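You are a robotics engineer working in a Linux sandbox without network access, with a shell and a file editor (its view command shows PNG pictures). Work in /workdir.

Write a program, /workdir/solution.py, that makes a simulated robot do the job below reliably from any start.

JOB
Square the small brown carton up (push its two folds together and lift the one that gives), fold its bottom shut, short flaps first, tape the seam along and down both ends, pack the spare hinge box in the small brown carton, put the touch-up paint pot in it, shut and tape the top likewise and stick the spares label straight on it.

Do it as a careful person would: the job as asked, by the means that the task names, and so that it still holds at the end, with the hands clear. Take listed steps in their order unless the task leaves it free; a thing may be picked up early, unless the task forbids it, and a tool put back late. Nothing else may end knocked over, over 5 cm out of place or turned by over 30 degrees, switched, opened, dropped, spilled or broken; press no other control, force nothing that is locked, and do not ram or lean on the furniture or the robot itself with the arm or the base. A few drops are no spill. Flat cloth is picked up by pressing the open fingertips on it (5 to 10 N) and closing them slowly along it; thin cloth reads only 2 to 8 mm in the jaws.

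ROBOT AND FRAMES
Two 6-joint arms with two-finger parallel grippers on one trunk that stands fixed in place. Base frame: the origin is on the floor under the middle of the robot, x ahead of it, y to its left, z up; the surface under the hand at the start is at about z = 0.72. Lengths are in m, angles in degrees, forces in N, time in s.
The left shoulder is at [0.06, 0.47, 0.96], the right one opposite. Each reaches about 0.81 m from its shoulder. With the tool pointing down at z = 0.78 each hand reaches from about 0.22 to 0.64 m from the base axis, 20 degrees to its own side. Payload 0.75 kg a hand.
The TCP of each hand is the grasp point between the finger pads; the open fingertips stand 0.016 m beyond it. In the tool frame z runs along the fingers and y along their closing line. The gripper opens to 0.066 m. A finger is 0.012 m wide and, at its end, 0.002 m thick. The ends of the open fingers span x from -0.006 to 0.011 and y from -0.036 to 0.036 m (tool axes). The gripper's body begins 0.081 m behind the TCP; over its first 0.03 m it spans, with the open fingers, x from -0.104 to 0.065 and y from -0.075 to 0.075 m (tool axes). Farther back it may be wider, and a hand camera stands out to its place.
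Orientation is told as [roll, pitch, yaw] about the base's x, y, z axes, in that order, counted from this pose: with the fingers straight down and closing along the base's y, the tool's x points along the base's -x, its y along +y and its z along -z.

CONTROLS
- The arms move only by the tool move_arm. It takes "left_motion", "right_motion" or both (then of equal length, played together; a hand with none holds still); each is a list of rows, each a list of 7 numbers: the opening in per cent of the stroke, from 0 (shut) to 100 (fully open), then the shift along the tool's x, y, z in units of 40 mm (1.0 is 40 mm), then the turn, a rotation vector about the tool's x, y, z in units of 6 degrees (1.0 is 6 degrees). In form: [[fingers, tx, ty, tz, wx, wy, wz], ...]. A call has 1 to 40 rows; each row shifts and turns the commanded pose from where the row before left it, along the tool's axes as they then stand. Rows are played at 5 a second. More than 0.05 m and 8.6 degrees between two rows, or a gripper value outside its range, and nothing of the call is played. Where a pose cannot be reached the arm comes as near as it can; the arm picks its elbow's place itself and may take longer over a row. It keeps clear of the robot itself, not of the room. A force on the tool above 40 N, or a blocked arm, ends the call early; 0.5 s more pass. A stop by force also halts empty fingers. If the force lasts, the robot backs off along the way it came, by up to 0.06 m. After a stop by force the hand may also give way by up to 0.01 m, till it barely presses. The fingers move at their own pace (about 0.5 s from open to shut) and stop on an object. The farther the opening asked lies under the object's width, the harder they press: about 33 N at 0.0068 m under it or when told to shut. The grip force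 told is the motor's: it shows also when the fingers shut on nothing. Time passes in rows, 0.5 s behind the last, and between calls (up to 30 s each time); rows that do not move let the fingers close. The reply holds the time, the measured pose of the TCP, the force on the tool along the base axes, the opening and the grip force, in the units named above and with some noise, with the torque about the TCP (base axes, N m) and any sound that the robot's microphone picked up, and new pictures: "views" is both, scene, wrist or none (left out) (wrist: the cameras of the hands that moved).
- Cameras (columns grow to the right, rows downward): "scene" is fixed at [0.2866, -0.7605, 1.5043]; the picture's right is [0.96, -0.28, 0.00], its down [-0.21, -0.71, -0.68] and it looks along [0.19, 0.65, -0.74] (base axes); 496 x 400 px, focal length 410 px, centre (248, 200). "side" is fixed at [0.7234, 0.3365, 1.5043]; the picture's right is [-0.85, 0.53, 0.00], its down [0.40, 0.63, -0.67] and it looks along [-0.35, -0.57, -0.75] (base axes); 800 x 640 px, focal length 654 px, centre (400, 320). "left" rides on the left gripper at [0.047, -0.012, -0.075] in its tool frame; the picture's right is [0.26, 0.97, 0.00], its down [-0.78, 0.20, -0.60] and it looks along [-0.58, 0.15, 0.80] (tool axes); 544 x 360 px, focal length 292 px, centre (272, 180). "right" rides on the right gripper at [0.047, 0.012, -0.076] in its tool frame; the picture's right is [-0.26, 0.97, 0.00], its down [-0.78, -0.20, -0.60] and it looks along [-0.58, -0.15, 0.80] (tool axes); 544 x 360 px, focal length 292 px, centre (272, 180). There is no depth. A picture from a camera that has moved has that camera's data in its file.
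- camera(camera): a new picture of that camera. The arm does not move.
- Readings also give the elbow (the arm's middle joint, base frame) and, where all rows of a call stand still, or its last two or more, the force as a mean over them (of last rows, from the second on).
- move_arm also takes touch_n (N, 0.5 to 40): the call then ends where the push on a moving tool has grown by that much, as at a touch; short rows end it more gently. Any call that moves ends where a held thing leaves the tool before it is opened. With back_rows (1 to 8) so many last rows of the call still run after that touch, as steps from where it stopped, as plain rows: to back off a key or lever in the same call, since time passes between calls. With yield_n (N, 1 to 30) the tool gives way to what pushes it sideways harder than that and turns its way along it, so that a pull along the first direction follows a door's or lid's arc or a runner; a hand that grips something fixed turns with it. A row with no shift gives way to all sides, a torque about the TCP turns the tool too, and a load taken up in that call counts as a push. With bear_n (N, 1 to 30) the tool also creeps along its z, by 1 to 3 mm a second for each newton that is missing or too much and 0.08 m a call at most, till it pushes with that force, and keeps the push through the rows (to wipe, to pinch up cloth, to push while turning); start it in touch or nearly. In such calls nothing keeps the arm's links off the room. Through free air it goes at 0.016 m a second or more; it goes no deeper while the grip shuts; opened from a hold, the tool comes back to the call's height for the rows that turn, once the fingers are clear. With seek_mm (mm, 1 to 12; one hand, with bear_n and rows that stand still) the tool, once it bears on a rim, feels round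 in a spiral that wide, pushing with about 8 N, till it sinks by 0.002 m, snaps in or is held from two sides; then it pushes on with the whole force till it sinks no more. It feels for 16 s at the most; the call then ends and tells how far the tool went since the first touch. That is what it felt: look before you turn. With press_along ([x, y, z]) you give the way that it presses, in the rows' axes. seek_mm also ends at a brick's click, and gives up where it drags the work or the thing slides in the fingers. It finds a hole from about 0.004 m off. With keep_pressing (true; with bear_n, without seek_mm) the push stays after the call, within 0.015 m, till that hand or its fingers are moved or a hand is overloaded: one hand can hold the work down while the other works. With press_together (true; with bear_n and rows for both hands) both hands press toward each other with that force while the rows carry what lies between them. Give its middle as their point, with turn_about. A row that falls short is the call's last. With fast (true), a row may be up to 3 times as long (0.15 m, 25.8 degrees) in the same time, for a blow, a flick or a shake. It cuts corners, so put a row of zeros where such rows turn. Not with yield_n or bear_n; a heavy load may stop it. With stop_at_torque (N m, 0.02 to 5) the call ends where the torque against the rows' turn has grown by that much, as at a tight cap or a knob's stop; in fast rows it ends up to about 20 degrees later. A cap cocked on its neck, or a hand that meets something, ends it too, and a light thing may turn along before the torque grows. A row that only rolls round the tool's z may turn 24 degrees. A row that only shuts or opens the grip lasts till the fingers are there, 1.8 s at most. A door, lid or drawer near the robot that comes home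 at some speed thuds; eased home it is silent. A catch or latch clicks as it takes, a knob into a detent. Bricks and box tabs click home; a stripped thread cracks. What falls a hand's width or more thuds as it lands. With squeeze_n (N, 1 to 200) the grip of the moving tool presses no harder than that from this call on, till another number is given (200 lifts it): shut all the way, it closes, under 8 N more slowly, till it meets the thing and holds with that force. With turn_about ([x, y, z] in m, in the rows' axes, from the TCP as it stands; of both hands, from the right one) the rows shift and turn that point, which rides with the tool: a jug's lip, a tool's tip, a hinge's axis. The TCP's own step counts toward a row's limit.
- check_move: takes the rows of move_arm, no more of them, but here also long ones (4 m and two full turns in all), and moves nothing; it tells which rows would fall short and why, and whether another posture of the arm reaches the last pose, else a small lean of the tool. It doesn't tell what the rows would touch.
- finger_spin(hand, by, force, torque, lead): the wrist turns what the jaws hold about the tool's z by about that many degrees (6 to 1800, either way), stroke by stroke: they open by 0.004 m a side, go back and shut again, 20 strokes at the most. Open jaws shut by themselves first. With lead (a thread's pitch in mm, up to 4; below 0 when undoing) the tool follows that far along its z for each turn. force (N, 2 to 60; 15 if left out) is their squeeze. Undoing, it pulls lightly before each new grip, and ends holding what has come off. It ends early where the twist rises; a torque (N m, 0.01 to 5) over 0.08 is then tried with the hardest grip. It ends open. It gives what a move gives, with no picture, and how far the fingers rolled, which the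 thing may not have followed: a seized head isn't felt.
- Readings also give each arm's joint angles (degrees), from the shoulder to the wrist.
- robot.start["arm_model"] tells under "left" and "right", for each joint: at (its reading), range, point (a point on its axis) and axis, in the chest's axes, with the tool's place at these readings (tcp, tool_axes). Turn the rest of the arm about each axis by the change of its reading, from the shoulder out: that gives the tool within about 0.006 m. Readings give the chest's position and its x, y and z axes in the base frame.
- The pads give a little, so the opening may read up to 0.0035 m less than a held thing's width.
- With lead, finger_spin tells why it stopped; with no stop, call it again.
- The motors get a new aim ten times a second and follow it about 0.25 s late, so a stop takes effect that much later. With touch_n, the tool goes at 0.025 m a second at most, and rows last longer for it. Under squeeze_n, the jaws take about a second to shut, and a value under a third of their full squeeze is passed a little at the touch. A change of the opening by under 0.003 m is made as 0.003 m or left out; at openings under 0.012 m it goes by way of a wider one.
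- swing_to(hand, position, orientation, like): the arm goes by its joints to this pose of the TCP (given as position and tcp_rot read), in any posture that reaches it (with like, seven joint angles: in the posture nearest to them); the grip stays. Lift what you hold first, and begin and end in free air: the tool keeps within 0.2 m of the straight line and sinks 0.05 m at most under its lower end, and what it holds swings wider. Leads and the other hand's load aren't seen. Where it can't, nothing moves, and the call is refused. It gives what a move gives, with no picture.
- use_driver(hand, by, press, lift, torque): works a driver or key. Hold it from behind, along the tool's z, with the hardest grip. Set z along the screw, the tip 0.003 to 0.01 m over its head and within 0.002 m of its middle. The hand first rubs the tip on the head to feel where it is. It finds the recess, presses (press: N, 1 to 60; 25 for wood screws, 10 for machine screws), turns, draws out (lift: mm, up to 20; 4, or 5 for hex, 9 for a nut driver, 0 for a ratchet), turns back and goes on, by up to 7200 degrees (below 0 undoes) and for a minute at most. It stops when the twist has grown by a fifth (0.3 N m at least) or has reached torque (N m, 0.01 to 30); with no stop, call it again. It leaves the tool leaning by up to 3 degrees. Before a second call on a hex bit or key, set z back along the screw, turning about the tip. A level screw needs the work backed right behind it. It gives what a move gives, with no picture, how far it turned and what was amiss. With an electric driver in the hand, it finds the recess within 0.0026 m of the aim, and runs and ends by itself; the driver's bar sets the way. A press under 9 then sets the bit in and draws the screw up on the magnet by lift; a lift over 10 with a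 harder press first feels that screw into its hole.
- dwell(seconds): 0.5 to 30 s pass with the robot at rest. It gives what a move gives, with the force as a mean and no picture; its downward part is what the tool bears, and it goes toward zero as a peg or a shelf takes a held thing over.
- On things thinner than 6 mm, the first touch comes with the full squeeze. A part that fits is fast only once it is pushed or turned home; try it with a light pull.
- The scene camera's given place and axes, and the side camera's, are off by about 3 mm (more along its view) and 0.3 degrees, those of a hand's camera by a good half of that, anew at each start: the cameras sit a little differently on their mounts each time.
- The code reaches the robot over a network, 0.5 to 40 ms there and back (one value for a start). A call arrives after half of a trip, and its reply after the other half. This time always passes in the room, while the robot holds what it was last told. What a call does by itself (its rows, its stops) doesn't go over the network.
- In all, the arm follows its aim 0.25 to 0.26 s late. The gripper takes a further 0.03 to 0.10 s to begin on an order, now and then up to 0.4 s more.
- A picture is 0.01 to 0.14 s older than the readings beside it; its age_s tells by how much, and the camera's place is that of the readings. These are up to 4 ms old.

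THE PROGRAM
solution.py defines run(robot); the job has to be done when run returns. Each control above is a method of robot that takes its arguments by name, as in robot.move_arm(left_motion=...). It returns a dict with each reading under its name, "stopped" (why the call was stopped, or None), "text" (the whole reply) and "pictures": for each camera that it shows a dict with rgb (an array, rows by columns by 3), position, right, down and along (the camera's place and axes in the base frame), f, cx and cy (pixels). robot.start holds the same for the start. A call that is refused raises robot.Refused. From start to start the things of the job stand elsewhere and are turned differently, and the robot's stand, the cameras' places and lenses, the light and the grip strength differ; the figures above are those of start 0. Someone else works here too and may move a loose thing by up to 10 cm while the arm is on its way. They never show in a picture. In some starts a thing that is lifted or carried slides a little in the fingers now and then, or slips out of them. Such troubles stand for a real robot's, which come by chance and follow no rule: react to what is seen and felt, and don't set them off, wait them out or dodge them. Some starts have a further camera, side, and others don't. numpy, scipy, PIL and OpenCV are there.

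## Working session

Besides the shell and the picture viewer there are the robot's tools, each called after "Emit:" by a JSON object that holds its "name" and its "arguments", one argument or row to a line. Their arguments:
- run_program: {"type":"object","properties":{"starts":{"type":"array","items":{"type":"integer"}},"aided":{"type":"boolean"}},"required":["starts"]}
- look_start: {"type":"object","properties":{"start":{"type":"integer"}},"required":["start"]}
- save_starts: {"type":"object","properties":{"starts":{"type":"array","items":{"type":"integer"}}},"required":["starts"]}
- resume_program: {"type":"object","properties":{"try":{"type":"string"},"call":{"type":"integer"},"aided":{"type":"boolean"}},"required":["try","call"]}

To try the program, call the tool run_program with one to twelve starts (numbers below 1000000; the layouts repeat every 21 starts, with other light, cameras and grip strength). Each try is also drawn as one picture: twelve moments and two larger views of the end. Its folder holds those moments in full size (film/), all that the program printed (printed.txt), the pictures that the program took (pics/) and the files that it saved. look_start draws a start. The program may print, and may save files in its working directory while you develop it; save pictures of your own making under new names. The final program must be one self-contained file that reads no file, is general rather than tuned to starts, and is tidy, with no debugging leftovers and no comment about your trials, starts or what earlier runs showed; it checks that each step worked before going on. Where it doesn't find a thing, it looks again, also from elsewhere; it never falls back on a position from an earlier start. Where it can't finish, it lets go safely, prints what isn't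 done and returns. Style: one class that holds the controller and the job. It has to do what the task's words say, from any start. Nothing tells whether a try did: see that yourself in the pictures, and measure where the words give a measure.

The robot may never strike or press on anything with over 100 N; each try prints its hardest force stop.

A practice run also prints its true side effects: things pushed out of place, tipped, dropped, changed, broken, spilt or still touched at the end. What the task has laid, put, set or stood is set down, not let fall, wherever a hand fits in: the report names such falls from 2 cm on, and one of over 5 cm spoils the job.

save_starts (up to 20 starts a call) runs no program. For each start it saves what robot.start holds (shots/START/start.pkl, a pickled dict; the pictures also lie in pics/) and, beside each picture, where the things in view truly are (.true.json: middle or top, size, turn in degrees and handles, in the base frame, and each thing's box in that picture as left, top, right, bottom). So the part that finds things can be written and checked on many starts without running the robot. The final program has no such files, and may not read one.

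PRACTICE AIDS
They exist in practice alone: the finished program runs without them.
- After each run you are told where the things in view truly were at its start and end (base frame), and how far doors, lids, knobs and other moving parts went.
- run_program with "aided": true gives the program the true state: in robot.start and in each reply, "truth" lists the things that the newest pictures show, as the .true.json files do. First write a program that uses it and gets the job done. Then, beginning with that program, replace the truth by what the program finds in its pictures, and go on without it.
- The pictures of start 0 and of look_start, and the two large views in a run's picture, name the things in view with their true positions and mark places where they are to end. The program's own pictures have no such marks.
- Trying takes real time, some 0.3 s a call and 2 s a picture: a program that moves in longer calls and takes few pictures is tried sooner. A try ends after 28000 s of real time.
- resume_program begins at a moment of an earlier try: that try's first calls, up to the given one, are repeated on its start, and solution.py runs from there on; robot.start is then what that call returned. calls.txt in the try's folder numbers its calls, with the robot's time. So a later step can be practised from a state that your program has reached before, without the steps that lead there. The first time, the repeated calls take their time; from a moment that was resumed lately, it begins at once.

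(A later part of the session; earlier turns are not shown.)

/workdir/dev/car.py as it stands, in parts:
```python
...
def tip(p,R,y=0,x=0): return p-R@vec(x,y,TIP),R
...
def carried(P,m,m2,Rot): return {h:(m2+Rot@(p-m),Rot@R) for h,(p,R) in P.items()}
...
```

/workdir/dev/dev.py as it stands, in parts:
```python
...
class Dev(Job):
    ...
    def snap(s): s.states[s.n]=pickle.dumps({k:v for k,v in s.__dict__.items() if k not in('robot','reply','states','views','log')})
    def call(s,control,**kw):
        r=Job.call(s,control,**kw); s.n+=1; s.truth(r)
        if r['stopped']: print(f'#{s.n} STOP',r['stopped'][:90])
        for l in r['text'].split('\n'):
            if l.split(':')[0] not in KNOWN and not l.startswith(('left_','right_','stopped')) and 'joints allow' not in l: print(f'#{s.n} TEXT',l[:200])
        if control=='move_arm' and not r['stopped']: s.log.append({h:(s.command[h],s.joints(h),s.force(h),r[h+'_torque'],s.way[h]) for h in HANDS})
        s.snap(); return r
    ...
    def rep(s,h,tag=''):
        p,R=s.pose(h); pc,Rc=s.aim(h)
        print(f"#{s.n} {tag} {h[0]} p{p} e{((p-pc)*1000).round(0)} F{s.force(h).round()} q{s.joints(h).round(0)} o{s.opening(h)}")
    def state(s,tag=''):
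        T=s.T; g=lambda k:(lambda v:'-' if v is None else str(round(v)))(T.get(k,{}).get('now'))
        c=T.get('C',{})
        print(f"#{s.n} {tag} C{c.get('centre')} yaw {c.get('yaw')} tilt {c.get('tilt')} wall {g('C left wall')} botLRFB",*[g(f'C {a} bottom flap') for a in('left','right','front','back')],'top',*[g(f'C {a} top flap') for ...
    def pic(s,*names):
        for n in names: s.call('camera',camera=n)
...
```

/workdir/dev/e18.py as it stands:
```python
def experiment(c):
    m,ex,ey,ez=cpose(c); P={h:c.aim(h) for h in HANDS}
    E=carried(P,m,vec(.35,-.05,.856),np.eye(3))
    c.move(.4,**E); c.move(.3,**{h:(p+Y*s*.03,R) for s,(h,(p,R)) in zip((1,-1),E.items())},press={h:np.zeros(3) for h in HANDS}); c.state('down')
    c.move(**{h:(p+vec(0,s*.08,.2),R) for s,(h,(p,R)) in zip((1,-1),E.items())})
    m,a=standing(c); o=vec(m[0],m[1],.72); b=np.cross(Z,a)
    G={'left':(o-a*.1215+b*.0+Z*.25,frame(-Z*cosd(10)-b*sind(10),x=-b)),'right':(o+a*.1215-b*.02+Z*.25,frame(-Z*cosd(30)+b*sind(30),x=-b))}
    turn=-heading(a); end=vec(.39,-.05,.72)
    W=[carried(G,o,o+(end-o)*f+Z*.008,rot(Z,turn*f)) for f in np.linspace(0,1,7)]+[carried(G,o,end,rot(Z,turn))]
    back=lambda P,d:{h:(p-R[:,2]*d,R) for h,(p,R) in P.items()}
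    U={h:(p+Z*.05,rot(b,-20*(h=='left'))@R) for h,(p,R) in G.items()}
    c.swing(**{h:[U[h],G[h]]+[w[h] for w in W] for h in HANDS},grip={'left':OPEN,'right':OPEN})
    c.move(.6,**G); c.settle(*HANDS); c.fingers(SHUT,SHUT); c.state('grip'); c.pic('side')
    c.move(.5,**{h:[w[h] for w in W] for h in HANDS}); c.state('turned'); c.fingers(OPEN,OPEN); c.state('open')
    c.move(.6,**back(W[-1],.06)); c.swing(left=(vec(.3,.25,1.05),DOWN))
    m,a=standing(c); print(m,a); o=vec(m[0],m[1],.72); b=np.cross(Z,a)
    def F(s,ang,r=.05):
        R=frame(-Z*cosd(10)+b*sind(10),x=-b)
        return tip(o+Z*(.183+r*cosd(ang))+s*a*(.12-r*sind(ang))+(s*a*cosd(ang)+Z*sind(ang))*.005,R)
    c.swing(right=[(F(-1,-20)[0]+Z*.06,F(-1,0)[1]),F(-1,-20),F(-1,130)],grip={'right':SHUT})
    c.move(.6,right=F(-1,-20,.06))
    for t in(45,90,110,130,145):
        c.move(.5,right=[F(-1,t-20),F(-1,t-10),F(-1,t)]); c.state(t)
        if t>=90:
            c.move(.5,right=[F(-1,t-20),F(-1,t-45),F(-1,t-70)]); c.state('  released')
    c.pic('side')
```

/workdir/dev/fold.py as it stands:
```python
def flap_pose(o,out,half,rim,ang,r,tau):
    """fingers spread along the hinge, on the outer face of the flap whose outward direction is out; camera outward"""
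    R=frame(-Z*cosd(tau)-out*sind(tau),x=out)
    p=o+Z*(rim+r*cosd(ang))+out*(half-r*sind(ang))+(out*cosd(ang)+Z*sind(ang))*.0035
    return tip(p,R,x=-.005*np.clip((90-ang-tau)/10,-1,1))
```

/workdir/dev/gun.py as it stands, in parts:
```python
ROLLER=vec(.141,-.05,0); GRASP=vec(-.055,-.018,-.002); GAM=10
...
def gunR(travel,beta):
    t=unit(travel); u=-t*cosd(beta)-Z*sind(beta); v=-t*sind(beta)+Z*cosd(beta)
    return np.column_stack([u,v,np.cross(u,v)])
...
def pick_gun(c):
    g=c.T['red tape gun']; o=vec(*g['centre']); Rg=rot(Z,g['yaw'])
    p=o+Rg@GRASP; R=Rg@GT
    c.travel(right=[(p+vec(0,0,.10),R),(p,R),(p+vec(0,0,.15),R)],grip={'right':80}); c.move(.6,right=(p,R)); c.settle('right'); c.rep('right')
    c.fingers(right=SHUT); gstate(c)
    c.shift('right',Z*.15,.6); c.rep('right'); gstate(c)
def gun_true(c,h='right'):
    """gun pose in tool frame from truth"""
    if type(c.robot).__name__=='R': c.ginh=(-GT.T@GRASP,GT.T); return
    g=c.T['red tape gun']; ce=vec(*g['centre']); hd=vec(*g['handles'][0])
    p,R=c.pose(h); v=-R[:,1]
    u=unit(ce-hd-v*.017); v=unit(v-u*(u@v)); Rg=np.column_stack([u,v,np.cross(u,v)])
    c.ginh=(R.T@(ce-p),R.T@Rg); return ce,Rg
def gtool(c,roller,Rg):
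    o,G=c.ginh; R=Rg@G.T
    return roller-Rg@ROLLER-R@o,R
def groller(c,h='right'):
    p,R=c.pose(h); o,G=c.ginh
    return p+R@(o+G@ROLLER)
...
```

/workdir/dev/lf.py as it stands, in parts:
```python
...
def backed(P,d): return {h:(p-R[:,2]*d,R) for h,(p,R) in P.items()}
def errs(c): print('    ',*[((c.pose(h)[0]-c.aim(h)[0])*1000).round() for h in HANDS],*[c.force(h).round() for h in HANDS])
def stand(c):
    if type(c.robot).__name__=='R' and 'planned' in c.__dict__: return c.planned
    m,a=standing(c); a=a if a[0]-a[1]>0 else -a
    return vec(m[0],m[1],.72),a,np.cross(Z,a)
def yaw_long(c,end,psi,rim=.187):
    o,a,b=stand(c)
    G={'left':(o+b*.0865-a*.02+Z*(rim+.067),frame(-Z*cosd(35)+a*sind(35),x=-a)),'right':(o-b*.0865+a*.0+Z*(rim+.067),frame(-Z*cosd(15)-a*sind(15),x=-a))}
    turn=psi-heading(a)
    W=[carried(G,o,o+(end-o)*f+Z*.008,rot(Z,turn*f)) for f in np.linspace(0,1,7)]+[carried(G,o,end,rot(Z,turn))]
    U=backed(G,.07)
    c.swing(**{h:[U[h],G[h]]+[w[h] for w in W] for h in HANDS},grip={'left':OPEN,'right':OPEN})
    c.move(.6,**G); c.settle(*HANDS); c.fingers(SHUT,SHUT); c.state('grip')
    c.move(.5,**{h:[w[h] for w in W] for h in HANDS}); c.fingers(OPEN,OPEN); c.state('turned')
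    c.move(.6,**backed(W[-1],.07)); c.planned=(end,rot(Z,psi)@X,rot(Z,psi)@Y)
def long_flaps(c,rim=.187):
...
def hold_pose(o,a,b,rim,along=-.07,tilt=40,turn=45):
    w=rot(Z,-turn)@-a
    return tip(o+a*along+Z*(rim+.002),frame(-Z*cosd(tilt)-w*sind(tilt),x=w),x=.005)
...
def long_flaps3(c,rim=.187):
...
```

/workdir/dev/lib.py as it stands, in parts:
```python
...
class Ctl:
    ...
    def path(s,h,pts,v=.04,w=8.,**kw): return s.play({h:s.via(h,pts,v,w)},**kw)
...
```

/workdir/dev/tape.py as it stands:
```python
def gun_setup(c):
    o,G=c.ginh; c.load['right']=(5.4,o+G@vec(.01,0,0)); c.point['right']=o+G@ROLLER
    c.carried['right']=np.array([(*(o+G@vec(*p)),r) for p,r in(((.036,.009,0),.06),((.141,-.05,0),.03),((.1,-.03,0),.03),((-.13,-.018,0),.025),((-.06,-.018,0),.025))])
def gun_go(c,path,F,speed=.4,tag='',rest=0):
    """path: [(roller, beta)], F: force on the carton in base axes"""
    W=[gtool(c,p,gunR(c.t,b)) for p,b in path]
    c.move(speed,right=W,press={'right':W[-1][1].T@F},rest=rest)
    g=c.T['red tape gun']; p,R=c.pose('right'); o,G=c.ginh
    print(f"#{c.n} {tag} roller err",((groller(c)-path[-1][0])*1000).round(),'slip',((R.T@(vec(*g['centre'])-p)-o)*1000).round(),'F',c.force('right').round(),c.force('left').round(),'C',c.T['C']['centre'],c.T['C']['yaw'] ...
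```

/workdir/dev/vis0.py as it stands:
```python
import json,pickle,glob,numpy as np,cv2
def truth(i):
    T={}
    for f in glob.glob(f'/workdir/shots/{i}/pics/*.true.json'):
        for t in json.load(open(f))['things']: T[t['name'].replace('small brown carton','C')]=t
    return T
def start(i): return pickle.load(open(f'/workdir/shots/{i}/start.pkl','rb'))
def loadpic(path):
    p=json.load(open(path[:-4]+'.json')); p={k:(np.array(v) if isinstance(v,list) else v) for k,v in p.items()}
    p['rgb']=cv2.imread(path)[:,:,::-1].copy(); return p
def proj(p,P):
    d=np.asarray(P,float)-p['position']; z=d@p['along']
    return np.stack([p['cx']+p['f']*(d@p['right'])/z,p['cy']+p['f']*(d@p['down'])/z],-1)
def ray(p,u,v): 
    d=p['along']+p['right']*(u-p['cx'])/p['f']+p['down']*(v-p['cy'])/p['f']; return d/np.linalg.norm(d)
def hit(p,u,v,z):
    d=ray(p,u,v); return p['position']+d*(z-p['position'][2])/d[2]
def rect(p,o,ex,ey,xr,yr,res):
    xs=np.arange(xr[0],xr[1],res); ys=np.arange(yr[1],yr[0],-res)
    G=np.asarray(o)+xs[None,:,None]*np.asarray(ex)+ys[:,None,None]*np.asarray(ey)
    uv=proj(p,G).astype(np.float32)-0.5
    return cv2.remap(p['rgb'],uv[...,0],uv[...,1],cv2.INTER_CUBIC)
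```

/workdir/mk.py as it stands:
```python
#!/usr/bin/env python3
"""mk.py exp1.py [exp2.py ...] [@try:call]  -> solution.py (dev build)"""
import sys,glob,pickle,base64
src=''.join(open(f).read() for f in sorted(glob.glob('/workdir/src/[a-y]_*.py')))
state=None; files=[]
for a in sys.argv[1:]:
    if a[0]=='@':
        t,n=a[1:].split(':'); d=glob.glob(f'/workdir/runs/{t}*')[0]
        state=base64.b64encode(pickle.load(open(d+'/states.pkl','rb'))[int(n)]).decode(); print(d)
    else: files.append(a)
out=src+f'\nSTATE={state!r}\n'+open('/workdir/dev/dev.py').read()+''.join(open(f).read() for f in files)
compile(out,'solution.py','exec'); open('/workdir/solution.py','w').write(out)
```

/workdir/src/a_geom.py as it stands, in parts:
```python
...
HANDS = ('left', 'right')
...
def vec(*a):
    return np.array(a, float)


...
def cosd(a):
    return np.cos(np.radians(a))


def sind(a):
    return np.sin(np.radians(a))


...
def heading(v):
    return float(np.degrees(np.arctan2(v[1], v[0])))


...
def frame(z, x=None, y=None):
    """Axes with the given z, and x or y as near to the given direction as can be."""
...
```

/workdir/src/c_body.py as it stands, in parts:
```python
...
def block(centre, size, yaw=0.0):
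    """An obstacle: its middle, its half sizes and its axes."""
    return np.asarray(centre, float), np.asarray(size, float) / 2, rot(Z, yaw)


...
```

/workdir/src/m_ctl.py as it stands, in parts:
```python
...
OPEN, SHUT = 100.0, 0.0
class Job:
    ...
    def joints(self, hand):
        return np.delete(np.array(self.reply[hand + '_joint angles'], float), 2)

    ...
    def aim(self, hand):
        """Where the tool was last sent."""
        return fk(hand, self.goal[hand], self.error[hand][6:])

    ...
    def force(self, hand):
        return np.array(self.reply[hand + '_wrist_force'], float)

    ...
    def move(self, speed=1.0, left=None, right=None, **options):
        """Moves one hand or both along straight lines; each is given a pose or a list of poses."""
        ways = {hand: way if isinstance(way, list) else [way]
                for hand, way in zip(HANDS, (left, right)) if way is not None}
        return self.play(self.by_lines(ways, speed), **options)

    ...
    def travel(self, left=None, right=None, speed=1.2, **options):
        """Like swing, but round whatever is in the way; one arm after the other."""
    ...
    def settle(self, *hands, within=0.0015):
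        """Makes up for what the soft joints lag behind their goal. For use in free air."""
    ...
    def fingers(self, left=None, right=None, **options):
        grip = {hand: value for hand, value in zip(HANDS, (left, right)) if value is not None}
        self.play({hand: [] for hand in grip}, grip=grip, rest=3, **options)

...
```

View /workdir/tmp/m.png

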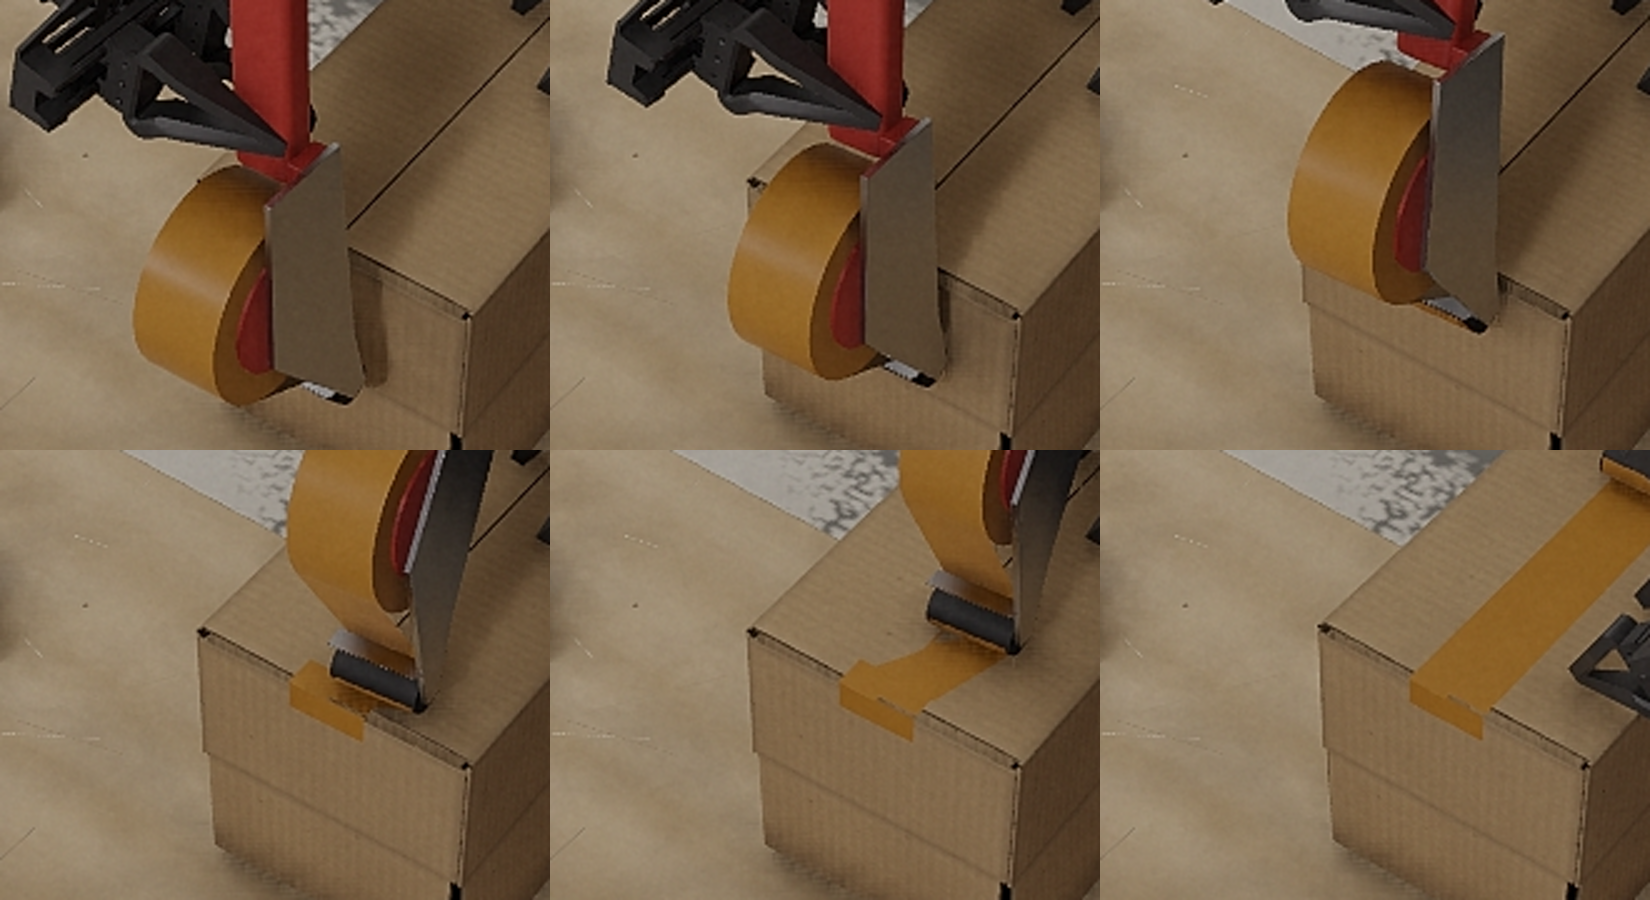

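```bash
cd /workdir && python3 - <<'E'
import re
s=open('dev/dev.py').read()
s=s.replace("""        if r['stopped']: print(f'#{s.n} STOP',r['stopped'][:90])
""","""        if r['stopped']:
            print(f'#{s.n} STOP',r['stopped'][:90])
            if 'touch_n' not in kw and not s.__dict__.get('tolerant'): s.snap(); raise RuntimeError('stopped')
""")
open('dev/dev.py','w').write(s)
s=open('dev/lf.py').read()
s=s.replace("""c.move(.5,**{h:[w[h] for w in W] for h in HANDS}); c.fingers(OPEN,OPEN); c.state('turned')
    c.move(.6,**backed(W[-1],.07)); c.planned""","""c.move(.5,**{h:[w[h] for w in W] for h in HANDS}); c.state('turned')
    c.planned""")
open('dev/lf.py','w').write(s)
E
cat > dev/e27.py <<'E'
def experiment(c):
    yaw_long(c,vec(.35,-.10,.72),-22)
    Lg=long_flaps3(c)
    c.move(.7,left=[Lg(1,70),Lg(1,40),(Lg(1,30)[0]+Z*.04+Y*.02,Lg(1,30)[1])],press={'left':np.zeros(3)}); c.state('left off')
    o,a,b=stand(c); H=hold_pose(o,a,b,.187)
    c.blocks['carton']=block(o+Z*.125,(.245,.175,.25),heading(a)); c.travel(left=[(H[0]+Z*.09+b*.03,H[1]),H],grip={'left':OPEN}); c.move(.5,left=[(H[0]+Z*.04+b*.01,H[1]),H],press={'left':H[1].T@(-Z*4)},rest=2); c.state('held'); errs(c)
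    c.move(right=(Lg(-1,80)[0]+Z*.08-Y*.08,Lg(-1,80)[1]),press={'right':np.zeros(3)}); c.state('right off')
    c.travel(right=vec(0,-8,112,0,78,-5)); pick_gun(c); gun_true(c)
    o,a,b=stand(c); c.t=-a; gun_setup(c); top=.9085; r=.012
    c.blocks['carton']=block(o+Z*.095,(.245,.175,.19),heading(a))
    P=lambda s,z:o*vec(1,1,0)+a*s+Z*z; far=.1218
    c.travel(right=[gtool(c,P(far+.05,top+.03),gunR(-a,85)),gtool(c,P(far+.03,top-.05),gunR(-a,105)),gtool(c,P(0,top+r),gunR(-a,50)),gtool(c,P(-far-r,top-.05),gunR(-a,35))],speed=.8)
    gun_go(c,[(P(far+.035,top-.045),105)],0*Z,.5,'pre'); c.settle('right'); gun_true(c); gun_setup(c); c.rep('right')
    gun_go(c,[(P(far+r,top-.045),105)],-a*5,.3,'wall',rest=4); c.pic('side')
    gun_go(c,[(P(far+r,top-.005),105)],-a*5,.3,'up'); c.pic('side')
    gun_go(c,[(P(far+r*.7,top+r*.7),90),(P(far,top+r),75),(P(far-.03,top+r),60)],-Z*5-a*3,.3,'over'); c.pic('side')
E
./mk.py dev/gun.py dev/car.py dev/fold.py dev/lf.py dev/tape.py dev/e27.py @035:121 && ./dry.py | grep -E "ERR|Trace"
```

```text
/workdir/runs/035_start10
```

Emit:
{"name": "resume_program", "arguments": {
  "try": "035_start10",
  "call": 121,
  "aided": true
}}

```text
start 10: the program ran to its end; ended at 318 s after 42 calls; force stops 0; side effects: spares carton back bottom is still touched; spares carton front bottom is still touched; spares gun is still touched; picture: runs/048_start10/film.png
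truly, at the start (base frame, m): small brown carton middle [0.42, -0.015, 0.722], turned -85.0 degrees; spare hinge box middle [0.453, -0.429, 0.741], turned -104.0 degrees; small brown carton inside top [0.375, -0.019, 0.808], turned -85.0 degrees; touch-up paint pot middle [0.56, -0.414, 0.748], turned -125.0 degrees; spares label middle [0.587, 0.168, 0.795], turned -119.0 degrees; small brown carton back wall middle [0.436, -0.184, 0.732], turned to 178.0 degrees (shut 90.0, open 0.0); small brown carton back top flap middle [0.529, -0.175, 0.732], turned to 0.0 degrees (shut 90.0, open 0.0); small brown carton back bottom flap middle [0.342, -0.192, 0.732], turned to 0.0 degrees (shut 90.0, open 0.0); small brown carton left bottom flap middle [0.327, 0.012, 0.729], turned to 0.0 degrees (shut 90.0, open 0.0); small brown carton front bottom flap middle [0.326, -0.023, 0.722], turned to 0.0 degrees (shut 90.0, open 0.0); small brown carton left wall middle [0.416, 0.02, 0.729], turned to 2.0 degrees (shut 90.0, open 0.0); red tape gun middle [0.434, -0.557, 0.749], turned -1.0 degrees; small brown carton left top flap middle [0.506, 0.029, 0.729], turned to 0.0 degrees (shut 90.0, open 0.0); carton leaflet middle [0.799, -0.185, 0.853], turned -92.0 degrees; small brown carton front top flap middle [0.513, -0.006, 0.722], turned to 0.0 degrees (shut 90.0, open 0.0)
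truly, at the end (base frame, m): small brown carton middle [0.332, -0.175, 0.856], turned -20.0 degrees; spare hinge box middle [0.453, -0.429, 0.741], turned -104.0 degrees; small brown carton inside top [0.362, -0.094, 0.901], turned -20.0 degrees; touch-up paint pot middle [0.56, -0.414, 0.748], turned -125.0 degrees; spares label middle [0.587, 0.168, 0.795], turned -119.0 degrees; small brown carton left bottom flap middle [0.286, -0.065, 0.897], turned to 98.4 degrees (shut 90.0, open 0.0); red tape gun middle [0.411, -0.099, 1.067], turned -18.0 degrees; small brown carton left wall middle [0.245, -0.051, 0.856], turned to 91.4 degrees (shut 90.0, open 0.0); small brown carton back bottom flap middle [0.372, -0.051, 0.907], turned to 90.5 degrees (shut 90.0, open 0.0); small brown carton front bottom flap middle [0.347, -0.135, 0.906], turned to 90.4 degrees (shut 90.0, open 0.0); small brown carton back wall middle [0.387, -0.011, 0.856], turned to 88.6 degrees (shut 90.0, open 0.0); small brown carton right bottom flap middle [0.433, -0.121, 0.901], turned to 93.1 degrees (shut 90.0, open 0.0); small brown carton left top flap middle [0.246, -0.051, 0.766], turned to 0.6 degrees (shut 90.0, open 0.0); small brown carton back top flap middle [0.388, -0.009, 0.763], turned to -1.5 degrees (shut 90.0, open 0.0); small brown carton front top flap middle [0.334, -0.17, 0.762], turned to 7.1 degrees (shut 90.0, open 0.0); small brown carton right wall middle [0.474, -0.135, 0.856], turned to 91.4 degrees (shut 90.0, open 0.0)
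truly, parts that move: small brown carton back wall turns from 90 (shut) to 0 (open) degrees: 178 at the start, 88 to 178 on the way, 88.6 at the end; small brown carton back top flap turns from 90 (shut) to 0 (open) degrees: 0 at the start, -1.6 to 4.1 on the way, -1.5 at the end; small brown carton back bottom flap turns from 90 (shut) to 0 (open) degrees: 0 at the start, -0.7 to 90.5 on the way, 90.5 at the end; small brown carton left bottom flap turns from 90 (shut) to 0 (open) degrees: 0 at the start, 0 to 104.5 on the way, 98.4 at the end; small brown carton front bottom flap turns from 90 (shut) to 0 (open) degrees: 0 at the start, 0 to 90.5 on the way, 90.4 at the end; small brown carton left wall turns from 90 (shut) to 0 (open) degrees: 2 at the start, 2 to 92 on the way, 91.4 at the end; small brown carton left top flap turns from 90 (shut) to 0 (open) degrees: 0 at the start, 0 to 0.6 on the way, 0.6 at the end; small brown carton front top flap turns from 90 (shut) to 0 (open) degrees: 0 at the start, -1.3 to 7.5 on the way, 7.1 at the end
#128 grip C[0.244, -0.032, 0.852] yaw -89.0 tilt 89 wall 88 botLRFB 101 101 2 -1 top 1 1 -1 0
#129 turned C[0.318, -0.177, 0.856] yaw -22.0 tilt 90 wall 88 botLRFB 98 93 0 0 top 1 1 -1 0
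[ 0.354 -0.097  0.72 ] [ 0.928 -0.374  0.   ]
#134 right folded C[0.338, -0.17, 0.856] yaw -20.0 tilt 90 wall 88 botLRFB 98 93 86 2 top 1 1 4 1
     [14. 10. -2.] [ 4. -4.  4.] [3. 2. 4.] [ 2. -2.  9.]
#139 left folded C[0.335, -0.175, 0.856] yaw -20.0 tilt 90 wall 90 botLRFB 98 93 90 90 top 1 1 7 -1
     [26. 16.  1.] [ 2. -5.  1.] [12. -4. 15.] [ 1. -4.  9.]
#140 left off C[0.334, -0.174, 0.856] yaw -20.0 tilt 90 wall 92 botLRFB 98 93 90 45 top 1 1 6 0
#142 held C[0.333, -0.173, 0.856] yaw -20.0 tilt 90 wall 92 botLRFB 98 93 90 90 top 1 1 6 0
     [-2.  2.  2.] [ 1. -3.  1.] [-2.  5. 13.] [ 0. -4.  8.]
#143 right off C[0.332, -0.174, 0.856] yaw -20.0 tilt 90 wall 91 botLRFB 98 93 90 90 top 1 1 7 -1
#149  r p[ 0.381 -0.57   0.748] e[2. 4. 1.] F[ 2.  1. -2.] q[-21.  22. 131.  20.  16. 151.] o0.0527
#150  gun ce[-1.  1. -2.] he[-1.  3. -1.] roller[ 0.576 -0.606  0.752] low 0.72 F[ 0. -0.  1.] T[-0.06, -0.14, -0.06]
#151  r p[ 0.373 -0.576  0.895] e[-6. -1. -2.] F[  0.   0. -12.] q[-22.  -1. 126.   9.  46. 163.] o0.0217
#151  gun ce[-0.  1. -5.] he[0. 1. 1.] roller[ 0.568 -0.614  0.894] low 0.852 F[  0.   0. -12.] T[-0.09, 0.14, -0.07]
#154 pre roller err [-1.  2. 13.] slip [-2. -0.  2.] F [-11.  -2.  -4.] [-0.  1. 11.] C [0.332, -0.175, 0.856] -20.0 90 90.4 90.5
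#157  r p[ 0.582 -0.172  1.044] e[-0.  1. -0.] F[-10.  -2.  -3.] q[ 12.  29.  80. -89. -59.  95.] o0.0217
#158 wall roller err [ 0.  2. -6.] slip [-0. -1.  1.] F [17.  1. -6.] [-2.  2. 12.] C [0.332, -0.175, 0.856] -20.0 90 90.4 90.5
#160 up roller err [ 0.  2. -9.] slip [-0. -1.  0.] F [  6.  -1. -11.] [-1.  2. 12.] C [0.332, -0.175, 0.856] -20.0 90 90.4 90.5
#162 TEXT heard: rip, rip, rip, rip
#162 over roller err [-10.  17.   1.] slip [ 2. -0.  1.] F [ 8.  6. -0.] [-2.  3. 13.] C [0.332, -0.175, 0.856] -20.0 90 90.4 90.5
```

```bash
cd /workdir && cat > tmp/crop.py <<'E'
import cv2,numpy as np,sys,glob
sys.path.insert(0,'/workdir/dev')
from vis0 import *
# crop.py run x y z half cols [names...]
run=glob.glob('/workdir/runs/'+sys.argv[1]+'*')[0]; P=[float(v) for v in sys.argv[2:5]]; h=int(sys.argv[5]); cols=int(sys.argv[6])
files=[f for f in sorted(glob.glob(run+'/pics/*.png'),key=lambda f:int(f.split('/')[-1].split('_')[0])) if len(sys.argv)<8 or any(n in f.split('/')[-1] for n in sys.argv[7:])]
ims=[]
for f in files:
    p=loadpic(f); u,v=proj(p,P)
    im=cv2.getRectSubPix(p['rgb'][:,:,::-1].copy(),(2*h,int(1.7*h)),(float(u),float(v))); im=cv2.resize(im,(400,340),interpolation=cv2.INTER_CUBIC)
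    cv2.putText(im,f.split('/')[-1],(4,14),0,.45,(0,255,255),1); ims.append(im)
while len(ims)%cols: ims.append(ims[0]*0)
cv2.imwrite('/workdir/tmp/m.png',np.vstack([np.hstack(ims[i:i+cols]) for i in range(0,len(ims),cols)]))
E
python3 tmp/crop.py 048 .47 -.135 .9 100 3
```

```text
(no output)
```

View /workdir/tmp/m.png

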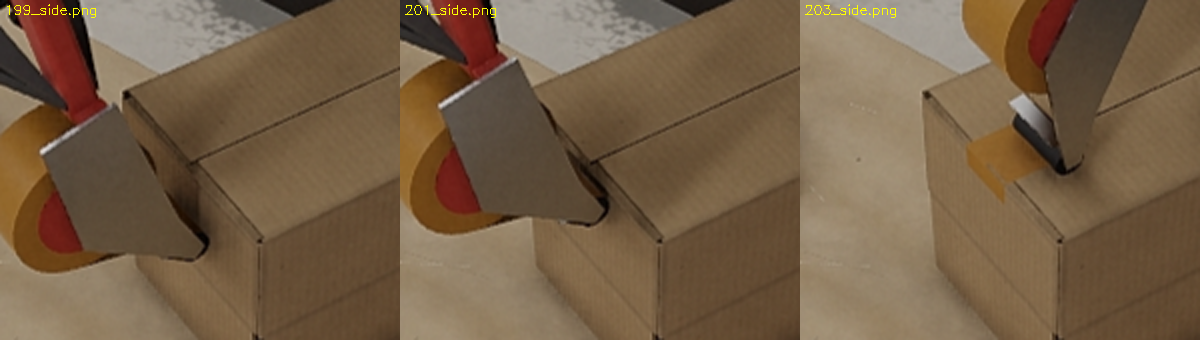

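```bash
cd /workdir
cat > dev/tape.py <<'E'
def gun_setup(c):
    o,G=c.ginh; c.load['right']=(5.4,o+G@vec(.01,0,0)); c.point['right']=o+G@ROLLER
    c.carried['right']=np.array([(*(o+G@vec(*p)),r) for p,r in(((.036,.009,0),.06),((.141,-.05,0),.03),((.1,-.03,0),.03),((-.13,-.018,0),.025),((-.06,-.018,0),.025))])
def gun_go(c,path,F,speed=.4,tag='',rest=0,**kw):
    """path: [(roller, beta)], F: force on the carton in base axes"""
    W=[gtool(c,p,gunR(c.t,b)) for p,b in path]
    c.move(speed,right=W,press={'right':W[-1][1].T@F},rest=rest,**kw)
    if type(c.robot).__name__=='R': return
    keep=c.ginh; ce,Rg=gun_true(c); c.ginh=keep
    o,a,b=stand(c); loc=lambda p:(vec((p-o)@a,(p-o)@b,p[2]-.9085)*1000).round()
    be=np.degrees(np.arctan2(-Rg[2,0],Rg[:,0]@a))
    print(f"#{c.n} {tag} aim",loc(path[-1][0]),'believed',loc(groller(c)),'true',loc(ce+Rg@ROLLER),'beta',round(be),'F',c.force('right').round(),'C',o[:2],round(heading(a)),c.T['C']['tilt'],c.T['C front bottom flap']['now'],c.T['C back bottom flap']['now'])
E
cat > dev/e28.py <<'E'
def experiment(c):
    o,a,b=stand(c); c.t=-a; top=.9085; r=.012
    P=lambda s,z:o*vec(1,1,0)+a*s+Z*z; far=.1218
    gun_go(c,[(P(far+r,top-.04),105)],-a*5,.3,'wall',rest=2)
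    gun_go(c,[(P(far+r-.005,top-.04),105)],-a*5,.3,'wall',rest=2)
    gun_go(c,[(P(far+r-.010,top-.04),105)],-a*5,.3,'wall',rest=4)
    gun_go(c,[(P(far+r-.010,top-.02),105)],-a*5,.3,'up')
    gun_go(c,[(P(far+r-.010,top+.003),105)],-a*5,.3,'up')
    gun_go(c,[(P(far+r*.3,top+r*.7),90),(P(far-.005,top+r),75),(P(far-.04,top+r),60)],-Z*5-a*3,.3,'over'); c.pic('side')
E
./mk.py dev/gun.py dev/car.py dev/fold.py dev/lf.py dev/tape.py dev/e28.py @048:157 && ./dry.py | grep -E "ERR|Trace"
```

```text
/workdir/runs/048_start10
```

Emit:
{"name": "resume_program", "arguments": {
  "try": "048_start10",
  "call": 157,
  "aided": true
}}

```text
start 10: the program ran to its end; ended at 321 s after 7 calls; force stops 0; side effects: spares carton back bottom is still touched; spares carton front bottom is still touched; spares gun is still touched; picture: runs/049_start10/film.png
truly, at the start (base frame, m): small brown carton middle [0.42, -0.015, 0.722], turned -85.0 degrees; spare hinge box middle [0.453, -0.429, 0.741], turned -104.0 degrees; small brown carton inside top [0.375, -0.019, 0.808], turned -85.0 degrees; touch-up paint pot middle [0.56, -0.414, 0.748], turned -125.0 degrees; spares label middle [0.587, 0.168, 0.795], turned -119.0 degrees; small brown carton back wall middle [0.436, -0.184, 0.732], turned to 178.0 degrees (shut 90.0, open 0.0); small brown carton back top flap middle [0.529, -0.175, 0.732], turned to 0.0 degrees (shut 90.0, open 0.0); small brown carton back bottom flap middle [0.342, -0.192, 0.732], turned to 0.0 degrees (shut 90.0, open 0.0); small brown carton left bottom flap middle [0.327, 0.012, 0.729], turned to 0.0 degrees (shut 90.0, open 0.0); small brown carton front bottom flap middle [0.326, -0.023, 0.722], turned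 to 0.0 degrees (shut 90.0, open 0.0); small brown carton left wall middle [0.416, 0.02, 0.729], turned to 2.0 degrees (shut 90.0, open 0.0); red tape gun middle [0.434, -0.557, 0.749], turned -1.0 degrees; small brown carton left top flap middle [0.506, 0.029, 0.729], turned to 0.0 degrees (shut 90.0, open 0.0); carton leaflet middle [0.799, -0.185, 0.853], turned -92.0 degrees; small brown carton front top flap middle [0.513, -0.006, 0.722], turned to 0.0 degrees (shut 90.0, open 0.0)
truly, at the end (base frame, m): small brown carton middle [0.332, -0.175, 0.856], turned -20.0 degrees; spare hinge box middle [0.453, -0.429, 0.741], turned -104.0 degrees; small brown carton inside top [0.361, -0.094, 0.901], turned -20.0 degrees; touch-up paint pot middle [0.56, -0.414, 0.748], turned -125.0 degrees; spares label middle [0.587, 0.168, 0.795], turned -119.0 degrees; small brown carton left bottom flap middle [0.285, -0.065, 0.897], turned to 98.4 degrees (shut 90.0, open 0.0); red tape gun middle [0.4, -0.094, 1.067], turned -17.0 degrees; small brown carton left wall middle [0.245, -0.051, 0.856], turned to 91.4 degrees (shut 90.0, open 0.0); small brown carton back bottom flap middle [0.372, -0.051, 0.907], turned to 90.5 degrees (shut 90.0, open 0.0); small brown carton front bottom flap middle [0.347, -0.135, 0.906], turned to 90.4 degrees (shut 90.0, open 0.0); small brown carton back wall middle [0.387, -0.011, 0.856], turned to 88.6 degrees (shut 90.0, open 0.0); small brown carton right bottom flap middle [0.433, -0.121, 0.901], turned to 93.1 degrees (shut 90.0, open 0.0); small brown carton left top flap middle [0.246, -0.051, 0.766], turned to 0.6 degrees (shut 90.0, open 0.0); small brown carton back top flap middle [0.388, -0.009, 0.763], turned to -1.5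 degrees (shut 90.0, open 0.0); small brown carton front top flap middle [0.334, -0.17, 0.762], turned to 7.1 degrees (shut 90.0, open 0.0); small brown carton right wall middle [0.474, -0.135, 0.856], turned to 91.4 degrees (shut 90.0, open 0.0)
truly, parts that move: small brown carton back wall turns from 90 (shut) to 0 (open) degrees: 178 at the start, 88 to 178 on the way, 88.6 at the end; small brown carton back top flap turns from 90 (shut) to 0 (open) degrees: 0 at the start, -1.6 to 4.1 on the way, -1.5 at the end; small brown carton back bottom flap turns from 90 (shut) to 0 (open) degrees: 0 at the start, -0.7 to 90.5 on the way, 90.5 at the end; small brown carton left bottom flap turns from 90 (shut) to 0 (open) degrees: 0 at the start, 0 to 104.5 on the way, 98.4 at the end; small brown carton front bottom flap turns from 90 (shut) to 0 (open) degrees: 0 at the start, 0 to 90.5 on the way, 90.4 at the end; small brown carton left wall turns from 90 (shut) to 0 (open) degrees: 2 at the start, 2 to 92 on the way, 91.4 at the end; small brown carton left top flap turns from 90 (shut) to 0 (open) degrees: 0 at the start, 0 to 0.6 on the way, 0.6 at the end; small brown carton front top flap turns from 90 (shut) to 0 (open) degrees: 0 at the start, -1.3 to 7.5 on the way, 7.1 at the end
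#158 TEXT heard: rip
#158 wall aim [134.  -0. -40.] believed [133.   3. -46.] true [136.   5. -47.] beta 102 F [18.  1. -6.] C [ 0.359 -0.093] -20 90 90.4 90.5
#159 wall aim [129.  -0. -40.] believed [132.   3. -46.] true [138.   4. -48.] beta 101 F [18. -0. -6.] C [ 0.359 -0.093] -20 90 90.4 90.5
#160 wall aim [124.   0. -40.] believed [128.   3. -46.] true [137.   5. -48.] beta 100 F [18.  1. -5.] C [ 0.359 -0.093] -20 90 90.4 90.5
#161 TEXT heard: rip
#161 up aim [124.   0. -20.] believed [127.   3. -29.] true [137.   5. -31.] beta 99 F [  7.  -1. -11.] C [ 0.359 -0.093] -20 90 90.4 90.5
#162 TEXT heard: rip
#162 up aim [124.   0.   3.] believed [127.   2.  -6.] true [136.   5.  -9.] beta 99 F [  6.  -0. -11.] C [ 0.359 -0.093] -20 90 90.4 90.5
#163 TEXT heard: rip, rip
#163 over aim [82. -0. 12.] believed [65. 13. 12.] true [68. 15. 12.] beta 59 F [ 7.  6. -0.] C [ 0.359 -0.093] -20 90 90.4 90.5
```

```bash
cd /workdir && python3 tmp/crop.py 049 .47 -.135 .9 100 1
```

```text
(no output)
```

View /workdir/tmp/m.png

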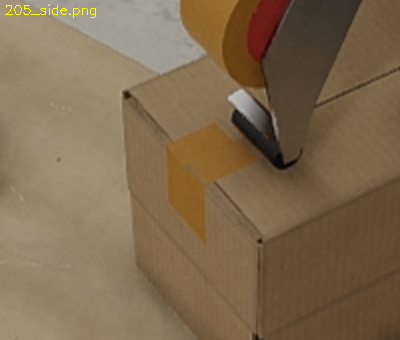

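```bash
cd /workdir
cat >> dev/tape.py <<'E'
def q1fix(c,gain=.8):
    h='right'; c.trim[h][0]=np.clip(c.trim[h][0]+gain*(c.goal[h][0]-c.joints(h)[0]),-3,3)
E
cat > dev/e29.py <<'E'
def experiment(c):
    o,a,b=stand(c); c.t=-a; top=.9085; r=.013
    P=lambda s,z:o*vec(1,1,0)+a*s+Z*z; far=.1235
    gun_go(c,[(P(far+r-.006,top-.035),105)],-a*5,.3,'wall',rest=3)
    gun_go(c,[(P(far+r-.006,top+.002),105)],-a*5,.3,'up')
    gun_go(c,[(P(far+r*.4,top+r*.8),90),(P(far-.002,top+r),75)],-Z*5-a*2,.3,'over')
    gun_go(c,[(P(far-.025,top+r),60)],-Z*5-a*2,.3,'top')
    for s in(.07,.04,.01):
        q1fix(c); gun_go(c,[(P(s,top+r),55)],-Z*5-a*2,.3,'top')
    c.move(.5,left=(c.aim('left')[0]+Z*.03+b*.03,c.aim('left')[1]),press={'left':np.zeros(3)})
    R=frame(-Z*cosd(45)-b*sind(45),x=b); H=tip(o+a*.03+b*.06+Z*(top-.72),R,x=.005)
    c.move(.6,left=[(H[0]+Z*.03+b*.02,H[1]),H],press={'left':np.zeros(3)}); c.move(left=H,press={'left':R.T@(-Z*6)},rest=3)
    for s in(-.03,-.07,-.11):
        q1fix(c); gun_go(c,[(P(s,top+r),45)],-Z*5-a*2,.3,'top')
    q1fix(c); gun_go(c,[(P(-far-.004,top+r),42)],-Z*2-a*2,.2,'edge')
    q1fix(c); gun_go(c,[(P(-far-r-.003,top+r*.4),42)],-a*2,.2,'beyond')
    q1fix(c); gun_go(c,[(P(-far-r-.003,top-.012),40)],-a*1-Z*3,.2,'drop'); print(c.trim['right'])
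    c.trim['right'][:]=0
    gun_go(c,[(P(-far-r,top-.012),40)],a*4-Z*3,.2,'in',rest=3)
    gun_go(c,[(P(-far-r,top-.05),40)],a*4-Z*3,.2,'down'); c.pic('scene')
    for be in(52,62,72,82):
        gun_go(c,[(P(-far-r-.002*(be>60)*(be-60)/5,top-.05),be)],a*4-Z*3,.4,f'tilt{be}')
    c.pic('scene')
E
./mk.py dev/gun.py dev/car.py dev/fold.py dev/lf.py dev/tape.py dev/e29.py @048:157 && ./dry.py | grep -E "ERR|Trace"
```

```text
/workdir/runs/048_start10
```

Emit:
{"name": "resume_program", "arguments": {
  "try": "048_start10",
  "call": 157,
  "aided": true
}}

```text
start 10: the program ran to its end; ended at 327 s after 9 calls; force stops 0; side effects: spares gun is still touched; picture: runs/050_start10/film.png
truly, at the start (base frame, m): small brown carton middle [0.42, -0.015, 0.722], turned -85.0 degrees; spare hinge box middle [0.453, -0.429, 0.741], turned -104.0 degrees; small brown carton inside top [0.375, -0.019, 0.808], turned -85.0 degrees; touch-up paint pot middle [0.56, -0.414, 0.748], turned -125.0 degrees; spares label middle [0.587, 0.168, 0.795], turned -119.0 degrees; small brown carton back wall middle [0.436, -0.184, 0.732], turned to 178.0 degrees (shut 90.0, open 0.0); small brown carton back top flap middle [0.529, -0.175, 0.732], turned to 0.0 degrees (shut 90.0, open 0.0); small brown carton back bottom flap middle [0.342, -0.192, 0.732], turned to 0.0 degrees (shut 90.0, open 0.0); small brown carton left bottom flap middle [0.327, 0.012, 0.729], turned to 0.0 degrees (shut 90.0, open 0.0); small brown carton front bottom flap middle [0.326, -0.023, 0.722], turned to 0.0 degrees (shut 90.0, open 0.0); small brown carton left wall middle [0.416, 0.02, 0.729], turned to 2.0 degrees (shut 90.0, open 0.0); red tape gun middle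 [0.434, -0.557, 0.749], turned -1.0 degrees; small brown carton left top flap middle [0.506, 0.029, 0.729], turned to 0.0 degrees (shut 90.0, open 0.0); carton leaflet middle [0.799, -0.185, 0.853], turned -92.0 degrees; small brown carton front top flap middle [0.513, -0.006, 0.722], turned to 0.0 degrees (shut 90.0, open 0.0)
truly, at the end (base frame, m): small brown carton middle [0.318, -0.167, 0.856], turned -21.0 degrees; spare hinge box middle [0.453, -0.429, 0.741], turned -104.0 degrees; small brown carton inside top [0.35, -0.086, 0.901], turned -21.0 degrees; touch-up paint pot middle [0.56, -0.414, 0.748], turned -125.0 degrees; spares label middle [0.587, 0.168, 0.795], turned -119.0 degrees; small brown carton back bottom flap middle [0.361, -0.044, 0.907], turned to 90.5 degrees (shut 90.0, open 0.0); small brown carton left bottom flap middle [0.274, -0.055, 0.897], turned to 98.3 degrees (shut 90.0, open 0.0); small brown carton front bottom flap middle [0.334, -0.126, 0.907], turned to 90.4 degrees (shut 90.0, open 0.0); red tape gun middle [0.373, -0.11, 1.07], turned -25.0 degrees; small brown carton back wall middle [0.377, -0.003, 0.856], turned to 88.6 degrees (shut 90.0, open 0.0); small brown carton right bottom flap middle [0.42, -0.115, 0.901], turned to 93.1 degrees (shut 90.0, open 0.0); small brown carton left wall middle [0.234, -0.041, 0.856], turned to 91.4 degrees (shut 90.0, open 0.0); small brown carton right wall middle [0.461, -0.129, 0.856], turned to 91.4 degrees (shut 90.0, open 0.0); small brown carton back top flap middle [0.377, -0.003, 0.763], turned to -0.3 degrees (shut 90.0, open 0.0); small brown carton left top flap middle [0.235, -0.041, 0.767], turned to 0.6 degrees (shut 90.0, open 0.0); small brown carton right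 top flap middle [0.46, -0.129, 0.767], turned to 0.8 degrees (shut 90.0, open 0.0)
truly, parts that move: small brown carton back wall turns from 90 (shut) to 0 (open) degrees: 178 at the start, 88.6 to 178 on the way, 88.6 at the end; small brown carton back top flap turns from 90 (shut) to 0 (open) degrees: 0 at the start, -2.2 to 0 on the way, -0.3 at the end; small brown carton back bottom flap turns from 90 (shut) to 0 (open) degrees: 0 at the start, 0 to 90.5 on the way, 90.5 at the end; small brown carton left bottom flap turns from 90 (shut) to 0 (open) degrees: 0 at the start, 0 to 98.4 on the way, 98.3 at the end; small brown carton front bottom flap turns from 90 (shut) to 0 (open) degrees: 0 at the start, 0 to 90.4 on the way, 90.4 at the end; small brown carton left wall turns from 90 (shut) to 0 (open) degrees: 2 at the start, 2 to 91.4 on the way, 91.4 at the end; small brown carton left top flap turns from 90 (shut) to 0 (open) degrees: 0 at the start, 0 to 0.6 on the way, 0.6 at the end; small brown carton front top flap turns from 90 (shut) to 0 (open) degrees: 0 at the start, 0 to 0 on the way, 0 at the end
#158 TEXT heard: rip
#158 wall aim [130.  -0. -35.] believed [132.   2. -42.] true [136.   5. -43.] beta 102 F [15. -0. -7.] C [ 0.359 -0.093] -20 90 90.4 90.5
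#159 TEXT heard: rip
#159 up aim [130.  -0.   2.] believed [131.   3.  -6.] true [136.   5.  -7.] beta 101 F [  5.  -0. -10.] C [ 0.359 -0.093] -20 90 90.4 90.5
#160 over aim [121.  -0.  13.] believed [124.   1.   5.] true [129.   4.   5.] beta 72 F [13.  3. -2.] C [ 0.359 -0.093] -20 90 90.4 90.5
#161 TEXT heard: rip
#161 top aim [98.  0. 13.] believed [88. 11. 11.] true [92. 14. 12.] beta 59 F [ 9.  6. -2.] C [ 0.359 -0.093] -20 90 90.4 90.5
#162 top aim [70.  0. 13.] believed [69.  5. 12.] true [73.  7. 12.] beta 53 F [ 6.  5. -2.] C [ 0.359 -0.093] -20 90 90.4 90.5
#163 top aim [40. -0. 13.] believed [45.  1. 12.] true [50.  4. 13.] beta 53 F [ 8.  6. -3.] C [ 0.359 -0.093] -20 90 90.4 90.5
#164 TEXT heard: snap, rip
#164 top aim [12.  2. 13.] believed [44. -7. 14.] true [47. -3. 14.] beta 53 F [13.  0. -2.] C [ 0.357 -0.094] -20 90 90.4 90.5
#166 STOP stopped in row 13 (left hand): the arm was blocked; the commanded pose is now the measured
ERROR ['experiment:847', 'move:480', 'play:651', 'play:468', 'call:645'] RuntimeError('stopped')
```

```bash
cd /workdir && ls runs/050_start10/film runs/050_start10; tail -12 runs/050_start10/calls.txt | cut -c1-200
```

```text
runs/050_start10:
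calls.txt
film
film.png
log.pkl
printed.txt
solution.py
states.pkl

runs/050_start10/film:
00_308s.png
01_308s.png
02_308s.png
03_327s.png
04_327s.png
05_327s.png
06_327s.png
07_327s.png
08_327s.png
09_327s.png
10_327s.png
11_327s.png
155 307.0 s move_arm
156 307.9 s move_arm
157 308.8 s move_arm
158 310.7 s move_arm
159 312.2 s move_arm
160 316.0 s move_arm
161 318.3 s move_arm
162 320.0 s move_arm
163 321.3 s move_arm
164 322.8 s move_arm
165 323.9 s move_arm
166 326.9 s move_arm
```

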